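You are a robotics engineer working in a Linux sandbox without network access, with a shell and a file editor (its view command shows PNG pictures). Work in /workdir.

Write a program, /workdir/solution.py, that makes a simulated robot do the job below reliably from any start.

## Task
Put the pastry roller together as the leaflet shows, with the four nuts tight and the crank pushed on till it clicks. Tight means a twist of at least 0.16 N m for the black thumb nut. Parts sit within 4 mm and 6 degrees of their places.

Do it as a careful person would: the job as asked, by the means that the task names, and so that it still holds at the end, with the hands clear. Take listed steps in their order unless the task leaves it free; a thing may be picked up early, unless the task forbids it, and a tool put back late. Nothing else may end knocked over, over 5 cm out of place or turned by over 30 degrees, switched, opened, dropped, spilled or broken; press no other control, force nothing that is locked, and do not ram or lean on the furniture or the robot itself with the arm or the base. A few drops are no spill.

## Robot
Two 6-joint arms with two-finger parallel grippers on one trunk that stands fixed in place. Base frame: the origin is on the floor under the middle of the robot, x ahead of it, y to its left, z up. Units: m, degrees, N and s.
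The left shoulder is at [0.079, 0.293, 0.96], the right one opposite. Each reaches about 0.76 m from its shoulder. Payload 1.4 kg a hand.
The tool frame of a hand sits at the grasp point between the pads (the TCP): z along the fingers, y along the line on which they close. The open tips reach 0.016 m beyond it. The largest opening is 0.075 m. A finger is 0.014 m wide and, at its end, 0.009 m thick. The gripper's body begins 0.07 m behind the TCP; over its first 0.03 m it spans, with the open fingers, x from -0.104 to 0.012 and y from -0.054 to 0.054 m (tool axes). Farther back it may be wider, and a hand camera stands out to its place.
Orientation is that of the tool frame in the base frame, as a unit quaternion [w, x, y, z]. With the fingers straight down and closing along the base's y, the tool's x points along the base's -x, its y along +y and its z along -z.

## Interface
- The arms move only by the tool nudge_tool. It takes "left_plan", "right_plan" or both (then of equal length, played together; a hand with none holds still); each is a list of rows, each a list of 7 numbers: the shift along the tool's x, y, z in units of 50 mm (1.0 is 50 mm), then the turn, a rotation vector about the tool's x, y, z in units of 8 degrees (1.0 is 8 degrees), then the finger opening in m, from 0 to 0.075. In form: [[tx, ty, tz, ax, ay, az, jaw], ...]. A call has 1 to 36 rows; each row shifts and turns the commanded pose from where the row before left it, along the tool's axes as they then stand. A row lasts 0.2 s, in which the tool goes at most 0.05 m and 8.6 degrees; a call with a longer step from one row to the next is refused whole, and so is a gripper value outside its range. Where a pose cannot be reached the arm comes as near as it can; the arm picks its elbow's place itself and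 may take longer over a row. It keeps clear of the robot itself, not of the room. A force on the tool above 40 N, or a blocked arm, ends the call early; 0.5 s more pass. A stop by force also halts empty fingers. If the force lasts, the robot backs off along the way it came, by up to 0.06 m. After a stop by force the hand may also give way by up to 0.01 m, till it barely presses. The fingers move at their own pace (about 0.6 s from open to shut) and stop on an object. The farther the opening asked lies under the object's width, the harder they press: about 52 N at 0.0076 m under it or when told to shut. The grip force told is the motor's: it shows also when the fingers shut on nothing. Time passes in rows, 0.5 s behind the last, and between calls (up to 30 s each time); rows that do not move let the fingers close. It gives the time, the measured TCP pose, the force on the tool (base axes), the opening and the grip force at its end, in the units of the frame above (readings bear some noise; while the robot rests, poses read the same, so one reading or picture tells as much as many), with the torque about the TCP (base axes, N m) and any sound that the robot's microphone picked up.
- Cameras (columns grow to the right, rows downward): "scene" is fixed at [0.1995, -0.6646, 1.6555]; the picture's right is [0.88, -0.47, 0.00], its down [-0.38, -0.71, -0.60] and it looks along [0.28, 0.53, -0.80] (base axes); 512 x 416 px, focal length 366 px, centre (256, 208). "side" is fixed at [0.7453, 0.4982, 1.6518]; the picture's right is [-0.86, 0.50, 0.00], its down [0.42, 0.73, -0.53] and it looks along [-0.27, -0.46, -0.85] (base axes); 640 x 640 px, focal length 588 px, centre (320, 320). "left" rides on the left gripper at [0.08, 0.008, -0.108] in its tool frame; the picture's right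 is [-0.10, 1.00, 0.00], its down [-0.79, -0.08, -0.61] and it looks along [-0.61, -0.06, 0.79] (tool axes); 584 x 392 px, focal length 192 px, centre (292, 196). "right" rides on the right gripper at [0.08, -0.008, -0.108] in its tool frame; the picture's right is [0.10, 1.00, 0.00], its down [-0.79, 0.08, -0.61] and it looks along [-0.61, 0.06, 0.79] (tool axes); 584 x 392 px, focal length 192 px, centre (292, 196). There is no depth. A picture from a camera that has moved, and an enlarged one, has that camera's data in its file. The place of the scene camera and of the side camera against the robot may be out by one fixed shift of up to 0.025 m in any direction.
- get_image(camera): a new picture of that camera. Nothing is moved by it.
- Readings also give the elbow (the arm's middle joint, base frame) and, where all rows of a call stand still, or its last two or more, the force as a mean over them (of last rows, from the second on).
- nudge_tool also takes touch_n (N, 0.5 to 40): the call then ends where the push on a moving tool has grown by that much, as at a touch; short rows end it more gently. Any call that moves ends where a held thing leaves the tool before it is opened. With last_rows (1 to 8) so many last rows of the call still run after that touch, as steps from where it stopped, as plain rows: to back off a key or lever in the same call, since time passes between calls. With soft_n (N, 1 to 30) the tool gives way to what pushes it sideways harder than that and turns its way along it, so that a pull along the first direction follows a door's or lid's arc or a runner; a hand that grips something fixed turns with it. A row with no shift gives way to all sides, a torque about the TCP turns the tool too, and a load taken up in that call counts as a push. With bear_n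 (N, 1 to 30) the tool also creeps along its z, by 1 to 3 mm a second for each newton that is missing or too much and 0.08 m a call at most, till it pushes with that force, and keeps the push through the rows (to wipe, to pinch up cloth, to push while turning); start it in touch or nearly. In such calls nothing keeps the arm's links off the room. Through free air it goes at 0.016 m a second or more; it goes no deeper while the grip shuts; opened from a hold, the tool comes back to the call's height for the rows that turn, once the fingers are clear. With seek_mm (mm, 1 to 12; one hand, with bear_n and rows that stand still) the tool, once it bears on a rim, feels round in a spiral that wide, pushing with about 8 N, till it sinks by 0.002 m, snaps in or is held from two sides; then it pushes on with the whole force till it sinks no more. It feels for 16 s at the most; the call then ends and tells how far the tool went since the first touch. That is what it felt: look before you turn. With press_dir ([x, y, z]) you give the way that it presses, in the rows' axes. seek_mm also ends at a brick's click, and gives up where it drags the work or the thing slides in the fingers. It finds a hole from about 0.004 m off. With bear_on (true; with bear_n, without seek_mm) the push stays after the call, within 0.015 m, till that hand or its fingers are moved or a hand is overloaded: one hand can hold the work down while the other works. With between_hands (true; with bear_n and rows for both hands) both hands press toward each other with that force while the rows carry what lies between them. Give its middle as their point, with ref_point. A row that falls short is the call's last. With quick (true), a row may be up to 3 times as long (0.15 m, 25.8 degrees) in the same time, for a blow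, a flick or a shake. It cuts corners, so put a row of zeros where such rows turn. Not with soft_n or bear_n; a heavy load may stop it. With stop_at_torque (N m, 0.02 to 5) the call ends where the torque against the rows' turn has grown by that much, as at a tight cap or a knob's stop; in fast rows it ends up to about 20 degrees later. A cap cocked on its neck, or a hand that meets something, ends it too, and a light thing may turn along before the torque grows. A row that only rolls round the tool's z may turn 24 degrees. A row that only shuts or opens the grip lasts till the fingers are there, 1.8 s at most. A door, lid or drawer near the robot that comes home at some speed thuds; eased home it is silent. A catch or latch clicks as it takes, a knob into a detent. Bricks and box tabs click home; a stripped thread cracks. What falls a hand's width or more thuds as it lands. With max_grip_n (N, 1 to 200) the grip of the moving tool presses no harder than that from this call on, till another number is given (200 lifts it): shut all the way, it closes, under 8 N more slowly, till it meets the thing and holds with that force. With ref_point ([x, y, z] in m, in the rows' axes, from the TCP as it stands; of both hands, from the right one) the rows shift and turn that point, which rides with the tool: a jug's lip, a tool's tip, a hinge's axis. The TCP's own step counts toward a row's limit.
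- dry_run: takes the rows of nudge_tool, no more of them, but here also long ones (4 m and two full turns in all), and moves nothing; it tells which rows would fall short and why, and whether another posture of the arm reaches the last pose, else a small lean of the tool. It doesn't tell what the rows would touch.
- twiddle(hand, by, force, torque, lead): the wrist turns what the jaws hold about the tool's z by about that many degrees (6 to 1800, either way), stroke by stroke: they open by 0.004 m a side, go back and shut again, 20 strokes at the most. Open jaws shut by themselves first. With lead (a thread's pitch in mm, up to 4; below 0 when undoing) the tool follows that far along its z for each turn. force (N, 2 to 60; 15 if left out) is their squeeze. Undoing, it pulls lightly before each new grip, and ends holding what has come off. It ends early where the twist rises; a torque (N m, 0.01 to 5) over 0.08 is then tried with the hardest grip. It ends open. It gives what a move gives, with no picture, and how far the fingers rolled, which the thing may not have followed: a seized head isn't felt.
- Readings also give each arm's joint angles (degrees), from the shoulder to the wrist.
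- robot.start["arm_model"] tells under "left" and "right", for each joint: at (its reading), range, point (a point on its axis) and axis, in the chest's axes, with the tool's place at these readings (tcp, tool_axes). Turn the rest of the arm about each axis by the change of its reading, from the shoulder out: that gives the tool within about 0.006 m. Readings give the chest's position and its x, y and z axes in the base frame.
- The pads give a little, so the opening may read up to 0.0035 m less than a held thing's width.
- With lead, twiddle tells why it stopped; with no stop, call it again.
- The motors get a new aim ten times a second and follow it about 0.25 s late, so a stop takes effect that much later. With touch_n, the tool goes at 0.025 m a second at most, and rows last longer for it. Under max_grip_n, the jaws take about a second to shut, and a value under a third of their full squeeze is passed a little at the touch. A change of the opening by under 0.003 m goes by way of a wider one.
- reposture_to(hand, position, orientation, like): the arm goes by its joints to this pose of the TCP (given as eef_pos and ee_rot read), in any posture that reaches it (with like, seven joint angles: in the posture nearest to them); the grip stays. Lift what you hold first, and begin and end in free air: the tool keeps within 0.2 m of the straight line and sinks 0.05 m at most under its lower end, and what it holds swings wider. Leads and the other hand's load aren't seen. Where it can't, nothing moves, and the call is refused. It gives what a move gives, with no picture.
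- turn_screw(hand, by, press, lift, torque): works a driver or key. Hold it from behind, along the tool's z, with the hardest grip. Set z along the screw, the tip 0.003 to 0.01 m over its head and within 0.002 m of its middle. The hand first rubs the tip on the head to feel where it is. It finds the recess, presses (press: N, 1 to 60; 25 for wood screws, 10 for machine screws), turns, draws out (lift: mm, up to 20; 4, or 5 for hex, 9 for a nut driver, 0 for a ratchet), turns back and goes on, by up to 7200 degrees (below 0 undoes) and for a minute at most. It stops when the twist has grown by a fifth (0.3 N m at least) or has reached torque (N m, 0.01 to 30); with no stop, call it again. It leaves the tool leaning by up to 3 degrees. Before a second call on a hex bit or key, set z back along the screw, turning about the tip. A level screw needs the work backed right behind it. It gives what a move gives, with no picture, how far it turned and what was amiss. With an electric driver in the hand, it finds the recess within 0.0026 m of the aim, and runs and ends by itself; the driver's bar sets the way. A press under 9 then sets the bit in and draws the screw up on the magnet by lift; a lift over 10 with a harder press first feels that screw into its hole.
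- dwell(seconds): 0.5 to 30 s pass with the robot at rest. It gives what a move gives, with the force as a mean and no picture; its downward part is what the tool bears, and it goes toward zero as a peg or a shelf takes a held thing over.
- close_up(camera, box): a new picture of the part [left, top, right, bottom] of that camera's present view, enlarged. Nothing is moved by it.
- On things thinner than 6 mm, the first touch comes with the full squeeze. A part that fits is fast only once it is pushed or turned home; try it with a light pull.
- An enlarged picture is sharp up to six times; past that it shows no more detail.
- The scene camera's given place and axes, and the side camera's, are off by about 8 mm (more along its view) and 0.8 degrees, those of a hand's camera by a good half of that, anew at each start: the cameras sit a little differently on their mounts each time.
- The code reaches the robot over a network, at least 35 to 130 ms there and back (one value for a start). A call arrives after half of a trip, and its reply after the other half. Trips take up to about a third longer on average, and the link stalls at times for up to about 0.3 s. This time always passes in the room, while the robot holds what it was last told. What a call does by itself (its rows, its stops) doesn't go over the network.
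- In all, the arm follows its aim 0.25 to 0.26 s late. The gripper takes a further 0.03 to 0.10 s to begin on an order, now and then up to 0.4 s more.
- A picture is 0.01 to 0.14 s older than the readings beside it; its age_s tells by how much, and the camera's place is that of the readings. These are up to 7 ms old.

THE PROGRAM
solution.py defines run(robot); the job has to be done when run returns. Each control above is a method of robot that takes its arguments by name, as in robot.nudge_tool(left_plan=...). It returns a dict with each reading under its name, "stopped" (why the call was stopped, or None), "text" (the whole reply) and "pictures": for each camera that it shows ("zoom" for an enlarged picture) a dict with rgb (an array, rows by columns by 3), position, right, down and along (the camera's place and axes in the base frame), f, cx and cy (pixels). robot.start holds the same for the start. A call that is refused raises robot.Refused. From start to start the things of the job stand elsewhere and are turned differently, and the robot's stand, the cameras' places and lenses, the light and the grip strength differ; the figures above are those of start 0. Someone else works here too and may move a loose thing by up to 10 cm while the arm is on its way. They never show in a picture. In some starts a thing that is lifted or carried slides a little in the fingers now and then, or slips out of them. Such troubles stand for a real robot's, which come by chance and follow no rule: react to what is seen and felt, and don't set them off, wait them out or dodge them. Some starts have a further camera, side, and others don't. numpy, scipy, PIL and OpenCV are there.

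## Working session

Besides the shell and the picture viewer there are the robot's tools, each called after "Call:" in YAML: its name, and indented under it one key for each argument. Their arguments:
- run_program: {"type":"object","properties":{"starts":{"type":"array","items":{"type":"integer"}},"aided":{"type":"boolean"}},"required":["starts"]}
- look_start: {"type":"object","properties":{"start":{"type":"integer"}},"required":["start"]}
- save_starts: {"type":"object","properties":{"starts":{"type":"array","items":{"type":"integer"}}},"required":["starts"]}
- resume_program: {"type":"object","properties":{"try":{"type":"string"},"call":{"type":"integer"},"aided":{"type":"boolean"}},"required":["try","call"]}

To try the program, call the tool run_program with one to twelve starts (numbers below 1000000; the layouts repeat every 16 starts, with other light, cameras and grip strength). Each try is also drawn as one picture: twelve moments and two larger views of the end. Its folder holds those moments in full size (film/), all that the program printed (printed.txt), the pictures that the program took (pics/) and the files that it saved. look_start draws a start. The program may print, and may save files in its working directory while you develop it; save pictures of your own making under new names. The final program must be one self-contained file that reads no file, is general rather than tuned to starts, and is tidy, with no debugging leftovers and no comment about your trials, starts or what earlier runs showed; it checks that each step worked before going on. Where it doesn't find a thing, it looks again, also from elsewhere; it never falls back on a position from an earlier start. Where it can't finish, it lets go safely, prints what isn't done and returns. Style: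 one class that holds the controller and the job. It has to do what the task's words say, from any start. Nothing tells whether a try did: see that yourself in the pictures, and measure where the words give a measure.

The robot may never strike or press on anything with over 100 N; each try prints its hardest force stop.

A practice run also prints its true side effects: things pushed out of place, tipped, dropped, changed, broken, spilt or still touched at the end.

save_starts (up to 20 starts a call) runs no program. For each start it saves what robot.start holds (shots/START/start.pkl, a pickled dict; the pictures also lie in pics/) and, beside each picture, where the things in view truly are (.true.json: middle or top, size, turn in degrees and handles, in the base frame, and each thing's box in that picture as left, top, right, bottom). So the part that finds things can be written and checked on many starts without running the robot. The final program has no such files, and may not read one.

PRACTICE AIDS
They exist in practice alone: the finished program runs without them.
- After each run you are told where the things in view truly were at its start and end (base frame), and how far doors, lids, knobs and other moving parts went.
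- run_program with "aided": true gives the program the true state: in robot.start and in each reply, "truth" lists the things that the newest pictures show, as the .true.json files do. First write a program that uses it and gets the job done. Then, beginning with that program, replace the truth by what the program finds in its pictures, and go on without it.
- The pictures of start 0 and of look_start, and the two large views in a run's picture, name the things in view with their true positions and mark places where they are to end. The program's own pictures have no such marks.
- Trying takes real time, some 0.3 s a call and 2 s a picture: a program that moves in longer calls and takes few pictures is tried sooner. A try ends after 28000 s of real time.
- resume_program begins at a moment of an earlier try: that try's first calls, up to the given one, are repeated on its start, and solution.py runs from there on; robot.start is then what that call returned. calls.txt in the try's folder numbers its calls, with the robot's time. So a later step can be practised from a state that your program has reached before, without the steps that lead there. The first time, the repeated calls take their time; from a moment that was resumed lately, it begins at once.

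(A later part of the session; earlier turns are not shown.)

View /workdir/v/a.png

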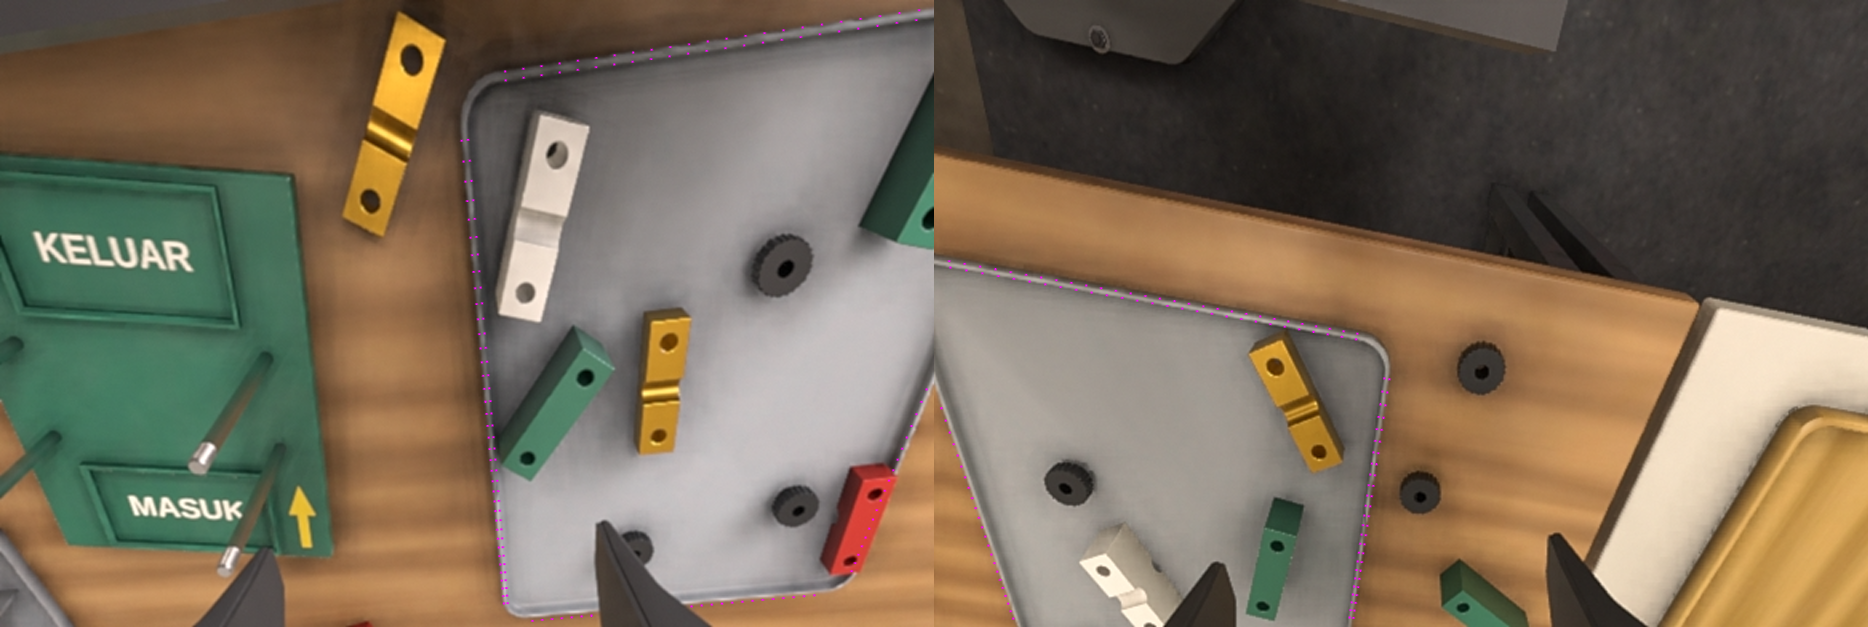

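```bash
cd /workdir && wc -l src/*.py dev/wrap.py && cat mk.sh && cat src/a_geo.py src/b_shape.py
```

```text
  192 src/a_geo.py
  301 src/b_shape.py
  247 src/c_vis.py
  413 src/d_ctl.py
  136 src/e_plan.py
  112 src/f_act.py
   71 dev/wrap.py
 1472 total
#!/bin/bash
cd /workdir; cat src/*.py > dev/core.py; cat dev/core.py dev/wrap.py "$@" > solution.py; python3 -m py_compile solution.py
"""Puts the pastry roller together.

Every part is a small edge model that is fitted to the hand cameras' pictures.  The machine's
base doubles as the target on which the arms calibrate themselves.  Poses are 4 x 4 matrices in
metres, angles are in degrees, and the drawings of the parts are in millimetres.
"""
from types import SimpleNamespace as Record

import cv2
import numpy as np
from scipy.spatial import ConvexHull
from scipy.spatial.transform import Rotation

MM = 1e-3
X, Y, Z = range(3)
EX, EY, EZ = AXES = np.eye(3)
SIDE = {"left": 1, "right": -1}
norm = np.linalg.norm


# ------------------------------------------------------------------------------------ geometry

def unit(v):
    return v / (norm(v, axis=-1, keepdims=True) + 1e-12)


def shift(x=0.0, y=0.0, z=0.0):
    offset = np.stack(np.broadcast_arrays(x, y, z), -1)
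    pose = np.tile(np.eye(4), offset.shape[:-1] + (1, 1))
    pose[..., :3, 3] = offset
    return pose


def turn(axis, degrees):
    angle = np.radians(degrees)
    pose = np.tile(np.eye(4), np.shape(angle) + (1, 1))
    i, j = (axis + 1) % 3, (axis + 2) % 3
    pose[..., i, i] = pose[..., j, j] = np.cos(angle)
    pose[..., j, i], pose[..., i, j] = np.sin(angle), -np.sin(angle)
    return pose


def inv(pose):
    return np.linalg.inv(pose)


def origin(pose):
    return pose[..., :3, 3]


def act(pose, points):
    return points @ np.swapaxes(pose[..., :3, :3], -1, -2) + pose[..., None, :3, 3]


def twist(x):
    """The pose that belongs to a shift and a rotation vector in degrees."""
    x = np.asarray(x, float)
    pose = shift(x[..., 0], x[..., 1], x[..., 2])
    spin = Rotation.from_rotvec(x[..., 3:].reshape(-1, 3), degrees=True)
    pose[..., :3, :3] = spin.as_matrix().reshape(x.shape[:-1] + (3, 3))
    return pose


def untwist(pose):
    spin = Rotation.from_matrix(pose[..., :3, :3].reshape(-1, 3, 3)).as_rotvec(degrees=True)
    return np.concatenate([origin(pose), spin.reshape(pose.shape[:-2] + (3,))], -1)


def apart(a, b):
    """The distance and the angle between two poses."""
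    x = untwist(inv(a) @ b)
    return norm(x[..., :3], axis=-1), norm(x[..., 3:], axis=-1)


def between(a, b, fractions):
    return a @ twist(np.outer(fractions, untwist(inv(a) @ b)))


def heading(pose):
    return np.degrees(np.arctan2(pose[..., 1, 0], pose[..., 0, 0]))


def around(pose, radius):
    """The square area (x0, x1, y0, y1) around a pose."""
    return (origin(pose)[:2, None] + [-radius, radius]).ravel()


def grid(*axes):
    return [a.ravel() for a in np.meshgrid(*axes, indexing="ij")]


def spread(shifts, turns, pose=np.eye(4), pivot=np.zeros(3)):
    """The covariance of a pose in its own axes, from deviations (mm, degrees) in outer axes."""
    back = np.kron(np.eye(2), pose[:3, :3].T)
    back[:3, 3:] = np.radians(np.cross(pivot, pose[:3, :3]).T)
    return back @ np.diag(np.r_[np.ones(3) * shifts * MM, np.ones(3) * turns] ** 2) @ back.T


def ramp(value, none, full):
    return np.clip((value - none) / (full - none), 0, 1)


# ---------------------------------------------------------------------------------- kinematics

SHOULDER = {hand: np.array([0.06, 0.3 * side, 0.96]) for hand, side in SIDE.items()}
HIP, UPPER_ARM, FOREARM, WRIST, ELBOW_BEND = 0.02, 0.264, 0.2522, 0.074, 13.76
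FLANGE_TO_TCP = shift(0.044, 0, 0.1663)
JOINT_LOW = np.array([-115, -80, 24, -87, -87, -118])
JOINT_HIGH = np.array([115, 116, 170, 87, 87, 118])
JOINT_FRICTION = np.array([0.2, 0.5, 0.35, 0.3, 0.28, 0.3])


def link_pitches(q):
    return np.cumsum(q[..., 1:4], -1) - [0, ELBOW_BEND, 0]


def forward(hand, q):
    """The tool's pose, the elbow and the wrist for the joint angles q."""
    swing = shift(*SHOULDER[hand]) @ turn(Z, q[..., 0]) @ shift(HIP)
    links = swing[..., None, :, :] @ turn(Y, link_pitches(q))
    lengths = np.array([[UPPER_ARM], [FOREARM], [WRIST]])
    joints = origin(swing)[..., None, :] + np.cumsum(links[..., :3, 2] * lengths, -2)
    flange = links[..., 2, :, :] @ turn(X, q[..., 4]) @ turn(Z, q[..., 5])
    flange[..., :3, 3] = joints[..., 2, :]
    return flange @ FLANGE_TO_TCP, joints[..., 0, :], joints[..., 1, :]


def to_polar(q):
    """Joint angles as swing, the wrist's radius and height, pitch and the last two joints."""
    pitch = link_pitches(q)
    radius = np.sin(np.radians(pitch[..., :2])) @ [UPPER_ARM, FOREARM]
    height = np.cos(np.radians(pitch[..., :2])) @ [UPPER_ARM, FOREARM]
    return np.stack([q[..., 0], radius, height, pitch[..., 2], q[..., 4], q[..., 5]], -1)


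def from_polar(p):
    swing, radius, height, pitch, lean, roll = np.moveaxis(p, -1, 0)
    fold = (radius ** 2 + height ** 2 - UPPER_ARM ** 2 - FOREARM ** 2) / (2 * UPPER_ARM * FOREARM)
    fold = np.arccos(np.clip(fold, -1, 1))
    shoulder = np.degrees(np.arctan2(radius, height)
                          - np.arctan2(FOREARM * np.sin(fold), UPPER_ARM + FOREARM * np.cos(fold)))
    elbow = np.degrees(fold) + ELBOW_BEND
    return np.stack([swing, shoulder, elbow, pitch - shoulder - elbow, lean, roll], -1)


def backward(hand, pose):
    """The joint angles for a pose of the tool; beyond the joints' limits if it is out of reach."""
    flange = pose @ inv(FLANGE_TO_TCP)
    x, y, z = np.moveaxis(origin(flange) - SHOULDER[hand], -1, 0)
    swing = np.degrees(np.arctan2(y, x))
    m = turn(Z, -swing) @ flange
    pitch = np.arctan2(m[..., 0, 2], m[..., 2, 2]) % (2 * np.pi)
    lean = np.arcsin(np.clip(-m[..., 1, 2], -1, 1))
    roll = np.arctan2(m[..., 1, 0], m[..., 1, 1])
    return from_polar(np.stack([swing, np.hypot(x, y) - HIP - WRIST * np.sin(pitch),
                                z - WRIST * np.cos(pitch), *np.degrees([pitch, lean, roll])], -1))


def slack(q):
    """How far the tightest joint is from its limit."""
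    return np.minimum(q - JOINT_LOW, JOINT_HIGH - q).min(-1)


def hanging(yaw, pitch=0.0, roll=0.0):
    """A tool that points down, then leans away from its camera's side by the pitch."""
    return turn(Z, yaw) @ turn(Y, 180 - np.asarray(pitch)) @ turn(X, roll)


# An arm's errors: joint offsets, sag of three links, place of its foot, place of its tool.
ARM_ERRORS = np.r_[0.7, 1.0, 1.5, 2.5, 1.7, 2.2, 0.4, 0.4, 0.4,
                   7 * MM, 4 * MM, 4 * MM, 0.6, 0.8, 0.5, 3 * MM, 3 * MM, 3 * MM, 0.4, 0.4, 0.4]


def joint_errors(q, errors):
    sag = errors[..., 6:9] * np.sin(np.radians(link_pitches(q)))
    return errors[..., :6] + sag @ np.eye(6)[1:4]


def foot_error(hand, errors):
    return shift(*SHOULDER[hand]) @ twist(errors[..., 9:15]) @ shift(*-SHOULDER[hand])


def true_pose(hand, q, errors):
    tool = forward(hand, q + joint_errors(q, errors))[0]
    return foot_error(hand, errors) @ tool @ twist(errors[..., 15:])


def true_joints(hand, pose, errors):
    q = backward(hand, inv(foot_error(hand, errors)) @ pose @ inv(twist(errors[15:])))
    return q - joint_errors(q - errors[:6], errors)


# -------------------------------------------------------------------------------------- shapes
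# A shape has edges (point, tangent, the normals of two faces, radius of a rod's outline),
# convex solids, and spots of paint (point, normal, colour).

GREEN, GOLD, WHITE, RED, BLACK, STEEL, RIDGED = range(7)


def piece(edges=(), solids=(), paint=()):
    return Record(edges=list(edges), solids=list(solids), paint=list(paint))


def join(*pieces):
    return piece(*(sum((getattr(p, key) for p in pieces), []) for key in vars(piece())))


def lines(points, face=EZ, other=None, radius=0.0, step=2.5):
    points, edges = np.array(points, float), []
        count = max(1, round(norm(b - a) / step))
        edges += [np.r_[a + (b - a) * (k + 0.5) / count, unit(b - a), face,
                        face if other is None else other, radius] for k in range(count)]
    return piece(edges)


def rectangle(x0, x1, y0, y1, z, step=2.5):
    return lines([(x0, y0, z), (x1, y0, z), (x1, y1, z), (x0, y1, z), (x0, y0, z)], step=step)


def spokes(axis, count):
    angle = np.arange(count)[:, None] * 2 * np.pi / count
    return np.roll(np.abs(axis), 1) * np.cos(angle) + np.roll(np.abs(axis), 2) * np.sin(angle)


def ring(centre, face, radius, rim=False):
    return piece([np.r_[centre + radius * d, np.cross(face, d), face, d if rim else face, 0]
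                  for d in spokes(face, max(12, round(2.2 * radius)))])


def spots(points, normal, colour):
    return piece(paint=[np.r_[p, normal, colour] for p in points])


def box(low, high, colour=None, step=2.5):
    """A box; its edges are left out if the step is None."""
    ends = np.array([low, high], float)
    pieces = [piece(solids=[np.stack(grid(*ends.T), 1)])]
    for axis in range(3):
        u, v = (axis + 1) % 3, (axis + 2) % 3
        for i, j in zip(*grid((0, 1), (0, 1))) if step else ():
            edge = ends.copy()
            edge[:, u], edge[:, v] = ends[i, u], ends[j, v]
            pieces.append(lines(edge, AXES[u] * (2 * i - 1), AXES[v] * (2 * j - 1), step=step))
        for i in (0, 1) if colour is not None else ():
            where = [[i] if k == axis else (0.15, 0.38, 0.62, 0.85) if extent > 50 else (0.2, 0.8)
                     for k, extent in enumerate(ends[1] - ends[0])]
            pieces.append(spots(ends[0] + np.stack(grid(*where), 1) * (ends[1] - ends[0]),
                                AXES[axis] * (2 * i - 1), colour))
    return join(*pieces)


def rod(a, b, radius, colour=None, ends=(True, True), step=2.5):
    a, b = np.array(a, float), np.array(b, float)
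    axis = unit(b - a)
    around = spokes(axis, 10)
    pieces = [piece(solids=[np.r_[a + radius * around, b + radius * around]])]
    pieces += [lines([a, b], np.zeros(3), radius=r, step=step) for r in (radius, -radius) if step]
    for end, face, drawn in zip((a, b), (-axis, axis), ends):
        if drawn:
            pieces.append(ring(end, face, radius, rim=True))
        if drawn and colour is not None:
            pieces.append(spots(end + 0.7 * radius * around, face, colour))
    if colour is not None:
        pieces += [spots([a + (b - a) * k + radius * d for k in (0.3, 0.7)], d, colour)
                   for d in around]
    return join(*pieces)


def shape(*pieces, rounded=False, **facts):
    whole = join(*pieces)
    edges, paint = np.reshape(whole.edges, (-1, 13)), np.reshape(whole.paint, (-1, 7))
    edges[:, [0, 1, 2, 12]] *= MM
    paint[:, :3] *= MM
    solids = [np.array(corners, float) * MM for corners in whole.solids]
    planes = [np.resize(np.unique(ConvexHull(corners).equations.round(6), axis=0), (12, 4))
              for corners in solids]
    return Record(edges=edges, paint=paint, solids=solids, planes=np.reshape(planes, (-1, 12, 4)),
                  corners=np.concatenate(solids or [edges[:, :3]]),
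                  skin=skin(solids, 7 * MM) if solids else None, rounded=rounded, **facts)


def skin(solids, step):
    """Points all over the surface of some solids."""
    points = []
    for corners in solids:
        for a, b, c in corners[ConvexHull(corners).simplices]:
            count = int(np.ceil(max(norm(a - b), norm(b - c), norm(c - a)) / step))
            u, v = grid(*[np.linspace(0, 1, count + 1)] * 2)
            points.append((a + np.outer(u, b - a) + np.outer(v, c - a))[u + v < 1.001])
    points = np.concatenate(points)
    first = np.unique(np.round(points / step), axis=0, return_index=True)[1]
    return np.concatenate([points[first], *solids])


STUDS = [(x, y) for x in (70, -70) for y in (28, -28)]
PLATE_TOP, STUD_TOP = 15, 145
FRAMES = {"pan": (45.2, 110.8), "feed table": (-109.2, -46.3)}


def base_shape():
    pieces = [box((-94.6, -114.8, 2), (94.6, 114.8, PLATE_TOP), step=5),
              spots(zip(*grid((-85, -30, 30, 65), (-102, -20, 20, 102), [PLATE_TOP])), EZ, GREEN)]
    for x, y in STUDS:
        pieces += [rod((x, y, PLATE_TOP), (x, y, STUD_TOP - 1), 3.95, ends=(False, False), step=7),
                   ring(np.array([x, y, STUD_TOP]), EZ, 3)]
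    for y0, y1 in FRAMES.values():
        pieces += [rectangle(-58.6, 58.6, y0, y1, 19.8, step=7),
                   rectangle(-56.1, 56.1, y0 + 2.5, y1 - 2.5, 19.8, step=7)]
    arrow = [(-3.5, -105.3), (3.5, -105.3), (3.5, -78.1), (9.4, -78.1), (0, -54.2), (-9.4, -78.1),
             (-3.5, -78.1), (-3.5, -105.3)]
    pieces += [lines([(78.2 + x, y, 16) for x, y in arrow]),
               spots([(78.2, y, 16) for y in range(-98, -62, 5)], EZ, GOLD)]
    return shape(*pieces, anchor=(0, 0, PLATE_TOP, GREEN), period=360, grain=8)


def block_shape(height, colour, grooves):
    pieces = [box((-11, -40, 0), (11, 40, height), colour)]
    for z, face in ((0, -EZ), (height, EZ)):
        pieces += [ring(np.array([0, y, z]), face, 5) for y in (28, -28)]
        if z in grooves:
            pieces[0].edges = [e for e in pieces[0].edges if abs(e[1]) > 6.6 or e[2] != z]
            pieces += [lines([(-11, y, z), (11, y, z)], face) for y in (6.6, -6.6)]
            pieces += [lines([(11 * side, 6.6 * np.cos(a), z - 6.6 * np.sin(a) * face[2])
                              for a in np.linspace(0, np.pi, 7)], EX * side, face)
                       for side in (1, -1)]
    return shape(*pieces, anchor=(0, 14, height / 2, colour), period=180, grain=4)


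def roller_shape(end):
    return shape(rod((-56, 0, 0), (56, 0, 0), 19.4, STEEL),
                 rod((56, 0, 0), (end, 0, 0), 6, ends=(False, True), step=1.2),
                 rod((-84, 0, 0), (-56, 0, 0), 6, ends=(False, False)),
                 rod((-95, 0, 0), (-84, 0, 0), 20.8, WHITE),
                 anchor=(-89.5, 0, 0, RIDGED), period=360, grain=5)


def nut_shape():
    return shape(rod((0, 0, 4), (0, 0, 18), 13.8, BLACK),
                 rod((0, 0, 0), (0, 0, 4), 9.2, ends=(True, False)),
                 ring(18 * EZ, EZ, 4.5), ring(0 * EZ, -EZ, 4.5),
                 anchor=(0, 0, 11, BLACK), period=0, grain=3)


def crank_shape():
    return shape(rod((0, 0, 0), (20, 0, 0), 12.8, STEEL), ring(0 * EX, -EX, 6.3),
                 box((14, 11, -8), (20, 58, 8)),
                 rod((30, 50, 0), (58, 50, 0), 11, BLACK, ends=(False, False), step=1.5),
                 rod((20, 50, 0), (65, 50, 0), 8, ends=(False, True), step=None),
                 anchor=(44, 50, 0, BLACK), period=360, grain=4)


def pan_shape():
    walls = [((-54, -27, 0), (54, -24, 25.5)), ((-54, 24, 0), (54, 27, 25.5)),
             ((-54, -27, 0), (-51, 27, 25.5)), ((51, -27, 0), (54, 27, 25.5))]
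    outside = box((-53.8, -26.8, 0.5), (53.8, 26.8, 25), GOLD)
    rim = np.array([(-51, -24, 25), (51, -24, 25), (51, 24, 25), (-51, 24, 25), (-51, -24, 25)])
    return shape(piece(outside.edges, paint=outside.paint),
                 *[lines([a, b], EZ, np.cross(EZ, unit(b - a))) for a, b in zip(rim, rim[1:])],
                 *[box(low, high, step=None) for low, high in walls],
                 rounded=True, anchor=(0, 0, 13, GOLD), period=180, grain=5)


def feed_table_shape():
    return shape(box((-54, -27, 0), (-51, 27, 94), step=4), box((51, -27, 0), (54, 27, 94), step=4),
                 box((-51, -27, 76), (51, 27, 79), STEEL, step=4),
                 anchor=(0, 0, 79, STEEL), period=180, grain=6)


SHAPES = {"base": base_shape(),
          "riser": block_shape(40, GREEN, ()),
          "lower bearing": block_shape(20, GOLD, (20,)),
          "middle bearing": block_shape(40, WHITE, (0, 40)),
          "cap": block_shape(20, RED, (0,)),
          "long roller": roller_shape(100), "short roller": roller_shape(82),
          "nut": nut_shape(), "pan": pan_shape(), "feed table": feed_table_shape(),
          "crank": crank_shape()}


def rests(kind):
    """The ways in which a part can lie on the table, each with the turns that set it upright."""
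    if "roller" in kind:
        return [(shift(z=25 * MM), 0)]
    if kind == "crank":
        return [(shift(z=13 * MM) @ turn(X, angle), 0) for angle in (-5, 185)]
    ways = [(np.eye(4), 0), (turn(X, 90), 1), (turn(X, 180), 2), (turn(Y, 90), 2)]
    if kind in ("riser", "middle bearing"):
        del ways[2]
    if kind == "nut":
        del ways[3]
    return [(shift(z=-act(way, SHAPES[kind].corners)[:, 2].min()) @ way, turns) for way, turns in ways]


# The outline of a finger as the hand's camera sees it; y counts from the pad.
FINGER_OUTLINE = [(7, 21.6, -44.4), (7, 17.7, -35), (7, 13.3, -24.5), (7, 8.3, -12.5),
                  (7, 7.2, -8.9), (7, 5.6, 0.2), (7, 4.2, 8.3), (7, 2.6, 16.8), (7, 0.1, 16),
                  (-3.9, 0.3, 17.6), (-7.5, 0.2, 13.1), (-11.5, 0.2, 8.6), (-17.1, 0.2, 2.7),
                  (-23.8, 0.6, -5.2), (-30.7, 1.2, -12.2), (-38.7, 1.7, -21.4), (-43.9, 2.1, -26.9)]
# Its sections: z, the x of its back, its thickness.
FINGER_SECTIONS = [(16, -7, 9), (-14, -37, 9.5), (-60, -104, 27)]
FINGER = shape(*[piece(solids=[[(x, y, z) for z, back, thick in FINGER_SECTIONS[k:k + 2]
                                for x in (7, back) for y in (0, thick)]]) for k in (0, 1)])
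PALM = shape(box((-104, -54, -100), (12, 54, -60), step=None),
             rod((-44, 0, -260), (-44, 0, -100), 42, ends=(False, False), step=None),
             box((64, -26, -140), (104, 26, -94), step=None),
             box((0, -15, -150), (64, 15, -112), step=None))
PALM_SKIN = np.r_[skin(PALM.solids, 18 * MM),
                  np.stack(grid(np.linspace(-104, 12, 18), np.linspace(-54, 54, 17), [-59]), 1) * MM]


def finger_poses(gap):
    return [np.diag([1, side, 1, 1]) @ shift(y=gap / 2) for side in (1, -1)]


def hand_skin(gap):
    shut = np.r_[PALM_SKIN, FINGER.skin, FINGER.skin * [1, -1, 1]]
    sides = np.repeat([0, 0.5, -0.5], [len(PALM_SKIN), len(FINGER.skin), len(FINGER.skin)])
    return shut + np.multiply.outer(gap, np.outer(sides, EY))


def fingers_shape(gap):
    return shape(*[lines((np.array(FINGER_OUTLINE) + [0, gap / MM / 2, 0]) * [1, side, 1],
                         np.array([0.6, 0, -0.8]), step=1.5) for side in (1, -1)])


# ------------------------------------------------------------------------------ holds and seats

PAD = 9 * MM                                 # from the TCP to the middle of the finger tips


def block_grips(height):
    return [(X, 22, grid([0], (0, 14, -14, 28, -28), height - np.array([12, 8, 4.5]))),
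            (Z, height, grid([0], (15, -15, 31, -31), [height / 2]))]


# How a part can be held: its axis along which the fingers close, its width there, and where.
GRIPS = {"riser": block_grips(40), "middle bearing": block_grips(40),
         "lower bearing": block_grips(20), "cap": block_grips(20),
         "long roller": [(Y, 38.8, grid((-3, 12, -18), [0], [0]))],
         "short roller": [(Y, 38.8, grid((-3, 12, -18), [0], [0]))],
         "nut": [(Y, 27.6, grid([0], [0], (8, 11.5, 14)))],
         "pan": [(Y, 54, grid((0, 20, -20), [0], (10, 16))),
                 (Y, 3, grid((0, 20, -20), (25.5, -25.5), [16]))],
         "feed table": [(Y, 54, grid((0, 20, -20), [0], [77])), (X, 3, grid((52.5, -52.5), [0], [91]))],
         "crank": [(X, 6, grid([17], (25, 28), (3, -3))), (Y, 22, grid([44], [50], (2, -2)))]}


def holds(kind, lying):
    """The tool's poses in a part's frame that hold it from above if it lies in one of the given
    poses, with their widths and costs."""
    poses, widths, costs = [], [], []
    for axis, width, points in GRIPS[kind]:
        points = np.stack(points, 1) * MM
        index, flip, pitch = grid(np.arange(len(points)), (0, 180), np.arange(0, 360, 7.5))
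        frame = (turn(Z, 90), np.eye(4), turn(X, 90))[axis]
        poses.append(shift(*points[index].T) @ frame @ turn(Z, flip) @ turn(Y, pitch) @ shift(z=-PAD))
        widths.append(np.full(len(index), width * MM))
        costs.append(norm((points[index] - SHAPES[kind].skin.mean(0))[:, :2], axis=1) / 0.015)
    poses, widths, costs = map(np.concatenate, (poses, widths, costs))
    tools = lying[:, None] @ poses
    usable = ((tools[..., 2, 2] < -0.55) & (np.abs(tools[..., 2, 1]) < 0.3)).any(0)
    if "roller" in kind:
        usable &= poses[:, 2, 2] < 0
    return Record(poses=poses[usable], widths=widths[usable], costs=costs[usable])


def spins(kind):
    """The turns of a round part in its own frame that leave it as it is."""
    if "roller" in kind:
        return turn(X, np.arange(0, 360, 7.5))
    return turn(Z, np.arange(0, 360, 15) if kind == "nut" else [0])


def seat(kind, x, y, z):
    """A part's place on the base (mm): all its poses there, its way in, and how far it may sink."""
    poses, drop, way_in = spins(kind), 0, (STUD_TOP + (18 if "roller" in kind else 8) - z) * EZ
    if kind in ("riser", "lower bearing", "middle bearing", "cap"):
        poses, drop = turn(Z, [0, 180]), min(32, 134 - z)
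    elif kind in ("pan", "feed table"):
        poses, way_in = turn(Z, [0, 180]), 20 * EZ
    elif kind == "crank":
        poses, way_in = turn(X, np.arange(-180, 1, 7.5)), 28 * EX
    pose = shift(x * MM, y * MM, z * MM)
    return Record(kind=kind, pose=pose, poses=pose @ poses, way_in=way_in * MM, drop=drop * MM)


LEAFLET = [*[seat(kind, x, 0, z) for kind, z in (("riser", 15), ("lower bearing", 55)) for x in (70, -70)],
           seat("long roller", 0, 0, 75), *[seat("middle bearing", x, 0, 75) for x in (70, -70)],
           seat("short roller", 0, 0, 115), *[seat("cap", x, 0, 115) for x in (70, -70)],
           *[seat("nut", x, y, 135) for x, y in STUDS],
           seat("pan", 0, 78, 15), seat("feed table", 0, -77.7, 15), seat("crank", 84, 0, 75)]
```

```bash
cd /workdir && cat src/c_vis.py
```

```text
# -------------------------------------------------------------------------------------- vision
# A picture has rgb, f, centre, the camera's pose, and the planes of the solids that block its view.

def planes_at(body, pose):
    return body.planes @ inv(pose)


def hidden(planes, eye, points):
    """Which points lie behind or deep inside one of the solids."""
    if not len(planes) or not len(points):
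        return np.zeros(len(points), bool)
    rate = (planes[..., :3].reshape(-1, 3) @ (points - eye).T).reshape(len(planes), 12, -1)
    rate[np.abs(rate) < 1e-12] = 1e-12
    t = -(planes[..., :3] @ eye + planes[..., 3] + 0.4 * MM)[..., None] / rate
    enter, leave = np.where(rate < 0, t, 0).max(1), np.where(rate > 0, t, 1).min(1)
    return (enter < leave).any(0)


def project(picture, points):
    local = (points - origin(picture.pose)) @ picture.pose[:3, :3]
    return local[..., :2] / np.maximum(local[..., 2:], 0.01) * picture.f + picture.centre


def inside(picture, pixels, border=3):
    return ((pixels > border) & (pixels < np.array(picture.rgb.shape[1::-1]) - 1 - border)).all(-1)


def outline(body, pose, picture):
    """The points and tangents of the edges that face the camera, in the body's own frame."""
    eye, edges = origin(inv(pose) @ picture.pose), body.edges
    sight, tangent, radius = eye - edges[:, :3], edges[:, 3:6], edges[:, 12:]
    across = np.cross(tangent, sight)
    sine = np.clip(np.abs(radius) / (norm(across, axis=1, keepdims=True) + 1e-9), 0, 0.99)
    across, sight = unit(across), unit(sight)
    points = (edges[:, :3] + across * radius * np.sqrt(1 - sine ** 2)
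              + np.cross(across, tangent) * np.abs(radius) * sine)
    faces = (sight[:, None] * edges[:, 6:12].reshape(-1, 2, 3)).sum(2)
    facing = (faces.max(1) > 0.08) & (faces.min(1) < (0.1 if body.rounded else 2))
    seen = (facing | (radius[:, 0] != 0)) & (np.abs((sight * tangent).sum(1)) < 0.97)
    seen[seen] = ~hidden(body.planes, eye, points[seen])
    return points[seen], tangent[seen]


def in_view(picture, points, blocks=None):
    seen = inside(picture, project(picture, points))
    blocks = picture.blocks if blocks is None else np.concatenate([picture.blocks, blocks])
    seen[seen] = ~hidden(blocks, origin(picture.pose), points[seen])
    return seen


def painted(body, pose, picture):
    """The spots of paint that face the camera."""
    sight = unit(origin(inv(pose) @ picture.pose) - body.paint[:, :3])
    paint = body.paint[(sight * body.paint[:, 3:6]).sum(1) > 0.2]
    return paint[:, :3], paint[:, 6].astype(int)


def sample(image, pixels):
    pixels = pixels.astype(np.float32)
    return cv2.remap(image, pixels[..., 0], pixels[..., 1], cv2.INTER_LINEAR,
                     borderMode=cv2.BORDER_REPLICATE)


def edges_near(picture, pixels, tangents, reach):
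    """The offsets and strengths of the strongest picture edges across each model edge."""
    stride = max(1.0, reach / 12)
    steps = np.arange(-np.ceil(reach / stride) - 2, np.ceil(reach / stride) + 3) * stride
    across = pixels[:, None] + steps[:, None] * (tangents[:, ::-1] * [-1, 1])[:, None]
    colours = sum(sample(picture.smooth, across + k * tangents[:, None])
                  for k in (-1.5, 0, 1.5)) / 3
    slope = norm(colours[:, 2:] - colours[:, :-2], axis=2) / (norm(colours[:, 1:-1], axis=2) + 60)
    before, here, after = slope[:, :-2], slope[:, 1:-1], slope[:, 2:]
    peak = np.where((here > before) & (here >= after) & (here > 0.02), here, 0)
    bend = np.minimum(before - 2 * here + after, -1e-6)
    offsets = steps[2:-2] + stride * np.clip(0.5 * (before - after) / bend, -0.5, 0.5)
    best = np.argsort(-peak, 1)[:, :4]
    peak = np.take_along_axis(peak, best, 1)
    return np.take_along_axis(offsets, best, 1), peak ** 2 / (peak ** 2 + 0.07 ** 2)


def fit(body, pose, pictures, covariance, widths, blocks=None, mean=None):
    """Moves a body till its edges lie on those of the pictures.

    The widths (mm) are the ever narrower bands in which edges are looked for.  Gives the pose, the
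    share of the edges that were found, the share that was in view, and the pictures' information.
    """
    mean, stiffness = pose if mean is None else mean, inv(covariance)
    found = Record(pose=pose, score=0.0, share=0.0, information=np.zeros((6, 6)))
    for width in widths:
        bands, found.share = [], 0.0
        for picture in pictures:
            points, tangents = outline(body, pose, picture)
            seen = in_view(picture, act(pose, points), blocks)
            if seen.sum() < 8:
                continue
            found.share = max(found.share, seen.mean())
            points, tangents = points[seen], tangents[seen]
            pixels = project(picture, act(pose, points))
            along = unit(project(picture, act(pose, points + tangents * MM)) - pixels)
            depth = np.median(act(inv(picture.pose) @ pose, points)[:, 2])
            sigma = max(0.8, width * MM * picture.f / depth)
            offsets, strength = edges_near(picture, pixels, along, 2.5 * sigma + 1)
            across = along[:, ::-1] * [-1, 1]
            bands.append((picture, points, across, (pixels * across).sum(1)[:, None] + offsets,
                          strength, sigma))
        if not bands:
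            return found
        for _ in range(4):
            information, pull, support = np.zeros((6, 6)), np.zeros(6), []
            for picture, points, across, goals, strength, sigma in bands:
                to_camera = inv(picture.pose) @ pose
                local = act(to_camera, points)
                miss = goals - (project(picture, act(pose, points)) * across).sum(1)[:, None]
                votes = strength * np.exp(-0.5 * (miss / sigma) ** 2)
                total = votes.sum(1)
                weight = total / (total + 0.1) / sigma ** 2 / 3
                slope = np.c_[across, -(across * local[:, :2]).sum(1) / local[:, 2]]
                slope = picture.f / local[:, 2:] * slope @ to_camera[:3, :3]
                slope = np.c_[slope, np.radians(np.cross(points, slope))]
                information += slope.T @ (slope * weight[:, None])
                pull += slope.T @ (weight * (votes * miss).sum(1) / (total + 1e-12))
                support.append(votes.max(1))
            pull += stiffness @ untwist(inv(pose) @ mean)
            pose = pose @ twist(np.linalg.solve(information + stiffness, pull))
        found.pose, found.score, found.information = pose, np.concatenate(support).mean(), information
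    return found


def locate(body, pose, picture, covariance, blocks):
    """The best of several fits that begin as far around the pose as its covariance suggests."""
    best, deviations = None, np.linalg.cholesky(covariance).T
    for step in np.r_[np.zeros((1, 6)), deviations, -deviations]:
        if best and norm(act(twist(step), body.corners) - body.corners, axis=1).max() < 2.5 * MM:
            continue
        found = fit(body, pose @ twist(step), [picture], covariance, (3.5, 2, 1.2, 0.7, 0.45),
                    blocks, pose)
        if best is None or found.score > best.score + 0.01:
            best = found
    best.merit = best.score * (0.5 + 0.5 * colour_match(body, best.pose, picture, blocks))
    return best


def colour_maps(picture):
    """How much each pixel looks like each of the parts' colours."""
    if picture.colours is None:
        rgb = picture.smooth / picture.white + 4
        r, g, b = np.moveaxis(rgb, -1, 0)
        bright = rgb.max(-1) / np.percentile(rgb.max(-1), 70)
        pale = rgb.min(-1) / rgb.max(-1)
        rough = cv2.blur(np.abs(bright - cv2.blur(bright, (9, 9))), (11, 11))
        picture.colours = np.stack([
            ramp(g / r, 1.08, 1.3) * ramp(g / b, 0.9, 1.05),
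            ramp(g / r - b / g, 0.1, 0.25) * ramp(g / r, 0.5, 0.6) * ramp(g / r, 1.25, 1.1),
            ramp(pale, 0.65, 0.78) * ramp(bright, 0.6, 0.95),
            ramp(r / g, 1.7, 2.1),
            ramp(bright, 0.6, 0.42) * ramp(pale, 0.55, 0.7),
            ramp(pale, 0.5, 0.7),
            ramp(pale, 0.5, 0.7) * ramp(rough, 0.015, 0.045)]).astype(np.float32)
    return picture.colours


def colour_match(body, pose, picture, blocks=None):
    points, colours = painted(body, pose, picture)
    seen = in_view(picture, act(pose, points), blocks)
    if not seen.any():
        return 0.0
    u, v = project(picture, act(pose, points[seen])).round().astype(int).T
    return float(colour_maps(picture)[colours[seen], v, u].mean())


def edge_maps(picture, reach):
    """For eight directions: how strong an edge of that direction lies near each pixel."""
    level = norm(picture.smooth, axis=2) + 60
    dx, dy = (cv2.Sobel(picture.smooth, cv2.CV_32F, *order, ksize=1) for order in ((1, 0), (0, 1)))
    xx, xy, yy = (cv2.GaussianBlur((a * b).sum(2) / level ** 2, (0, 0), 0.8)
                  for a, b in ((dx, dx), (dx, dy), (dy, dy)))
    power, direction = np.hypot(xx - yy, 2 * xy), np.arctan2(2 * xy, xx - yy)
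    strength = power / (power + 0.08 ** 2)
    disc = cv2.getStructuringElement(cv2.MORPH_ELLIPSE, (2 * max(1, round(reach / 2)) + 1,) * 2)
    maps = [strength * ramp(-np.cos(direction - k * np.pi / 4), 0.3, 0.9) for k in range(8)]
    return np.stack([cv2.GaussianBlur(cv2.dilate(m.astype(np.float32), disc), (0, 0), reach / 3)
                     for m in maps])


def open_view(picture):
    """Which pixels the hand leaves free."""
    height, width = picture.rgb.shape[:2]
    v, u = grid(np.arange(2, height, 4), np.arange(2, width, 4))
    rays = np.c_[(np.c_[u, v] - picture.centre) / picture.f, np.ones(len(u))]
    free = ~hidden(picture.blocks, origin(picture.pose), act(picture.pose, rays))
    free = free.reshape(len(range(2, height, 4)), -1).astype(np.uint8)
    return cv2.resize(cv2.erode(free, None), (width, height), interpolation=cv2.INTER_NEAREST) > 0


def sweep(body, rest, picture, area, count):
    """The best few poses of a body that rests as given, anywhere in the area (x0, x1, y0, y1)."""
    grain, colours = body.grain * MM, colour_maps(picture)
    anchor = act(rest, np.array([body.anchor[:3]]) * MM)[0]
    places = np.stack(grid(np.arange(*area[:2], grain), np.arange(*area[2:], grain), anchor[2:]), 1)
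    places = places[inside(picture, project(picture, places))]
    u, v = project(picture, places).astype(int).T
    places = places[cv2.blur(colours[body.anchor[3]], (5, 5))[v, u] > 0.35]
    places = places[in_view(picture, places)]
    if not len(places):
        return []
    depth = np.median(norm(places - origin(picture.pose), axis=1))
    free = open_view(picture)
    edges = np.where(free, edge_maps(picture, max(2.0, grain * picture.f / depth)), 0.3)
    edges, colours = (np.pad(maps, ((0, 0), (1, 1), (1, 1)))
                      for maps in (edges, np.where(free, colours, 0.3)))
    size = norm(act(rest, body.corners)[:, :2] - anchor[:2], axis=1).max()
    period = body.period if abs(rest[2, 2]) > 0.9 else 360
    yaws = np.linspace(0, period, 1 + int(np.radians(period) * size / grain / 1.5), endpoint=False)
    poses = turn(Z, yaws) @ shift(*-anchor) @ rest
    scores = np.zeros((len(places), len(yaws)))
    cells = np.unique(np.floor(places[:, :2] / 0.14), axis=0, return_inverse=True)[1].ravel()
    sketch = Record(**{**vars(body), "edges": body.edges[::len(body.edges) // 110 + 1]})

    def gather(maps, layers, points, where):
        u, v = np.moveaxis(project(picture, where[:, None] + points) + 1.5, -1, 0).astype(int)
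        return maps[layers, v.clip(0, maps.shape[1] - 1), u.clip(0, maps.shape[2] - 1)].mean(1)

    for cell in range(cells.max() + 1):
        members = np.flatnonzero(cells == cell)
        middle = places[members].mean(0)
        for k, pose in enumerate(poses):
            if k % (1 + len(poses) // 30) == 0:
                points, tangents = outline(sketch, shift(*middle) @ pose, picture)
                dabs, hues = painted(body, shift(*middle) @ pose, picture)
            marks, ahead = act(pose, points), act(pose, points + tangents * MM)
            du, dv = (project(picture, middle + ahead) - project(picture, middle + marks)).T
            bins = np.round(np.arctan2(dv, du) * 8 / np.pi).astype(int) % 8
            few = slice(None, None, len(marks) // 10 + 1)
            likely = members[gather(edges, bins[few], marks[few], places[members]) > 0.2]
            if len(likely):
                scores[likely, k] = (gather(edges, bins, marks, places[likely])
                                     * (0.3 + gather(colours, hues, act(pose, dabs), places[likely])))
    best = []
    while len(best) < count and scores.max() > 0.3:
        i, k = np.unravel_index(scores.argmax(), scores.shape)
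        best.append(shift(*places[i]) @ poses[k])
        near = norm(places - places[i], axis=1) < max(0.02, 0.45 * min(size, 0.08))
        alike = np.abs((yaws - yaws[k] + period / 2) % max(period, 1) - period / 2) < 35
        scores[np.ix_(near, alike)] = 0
    return best
```

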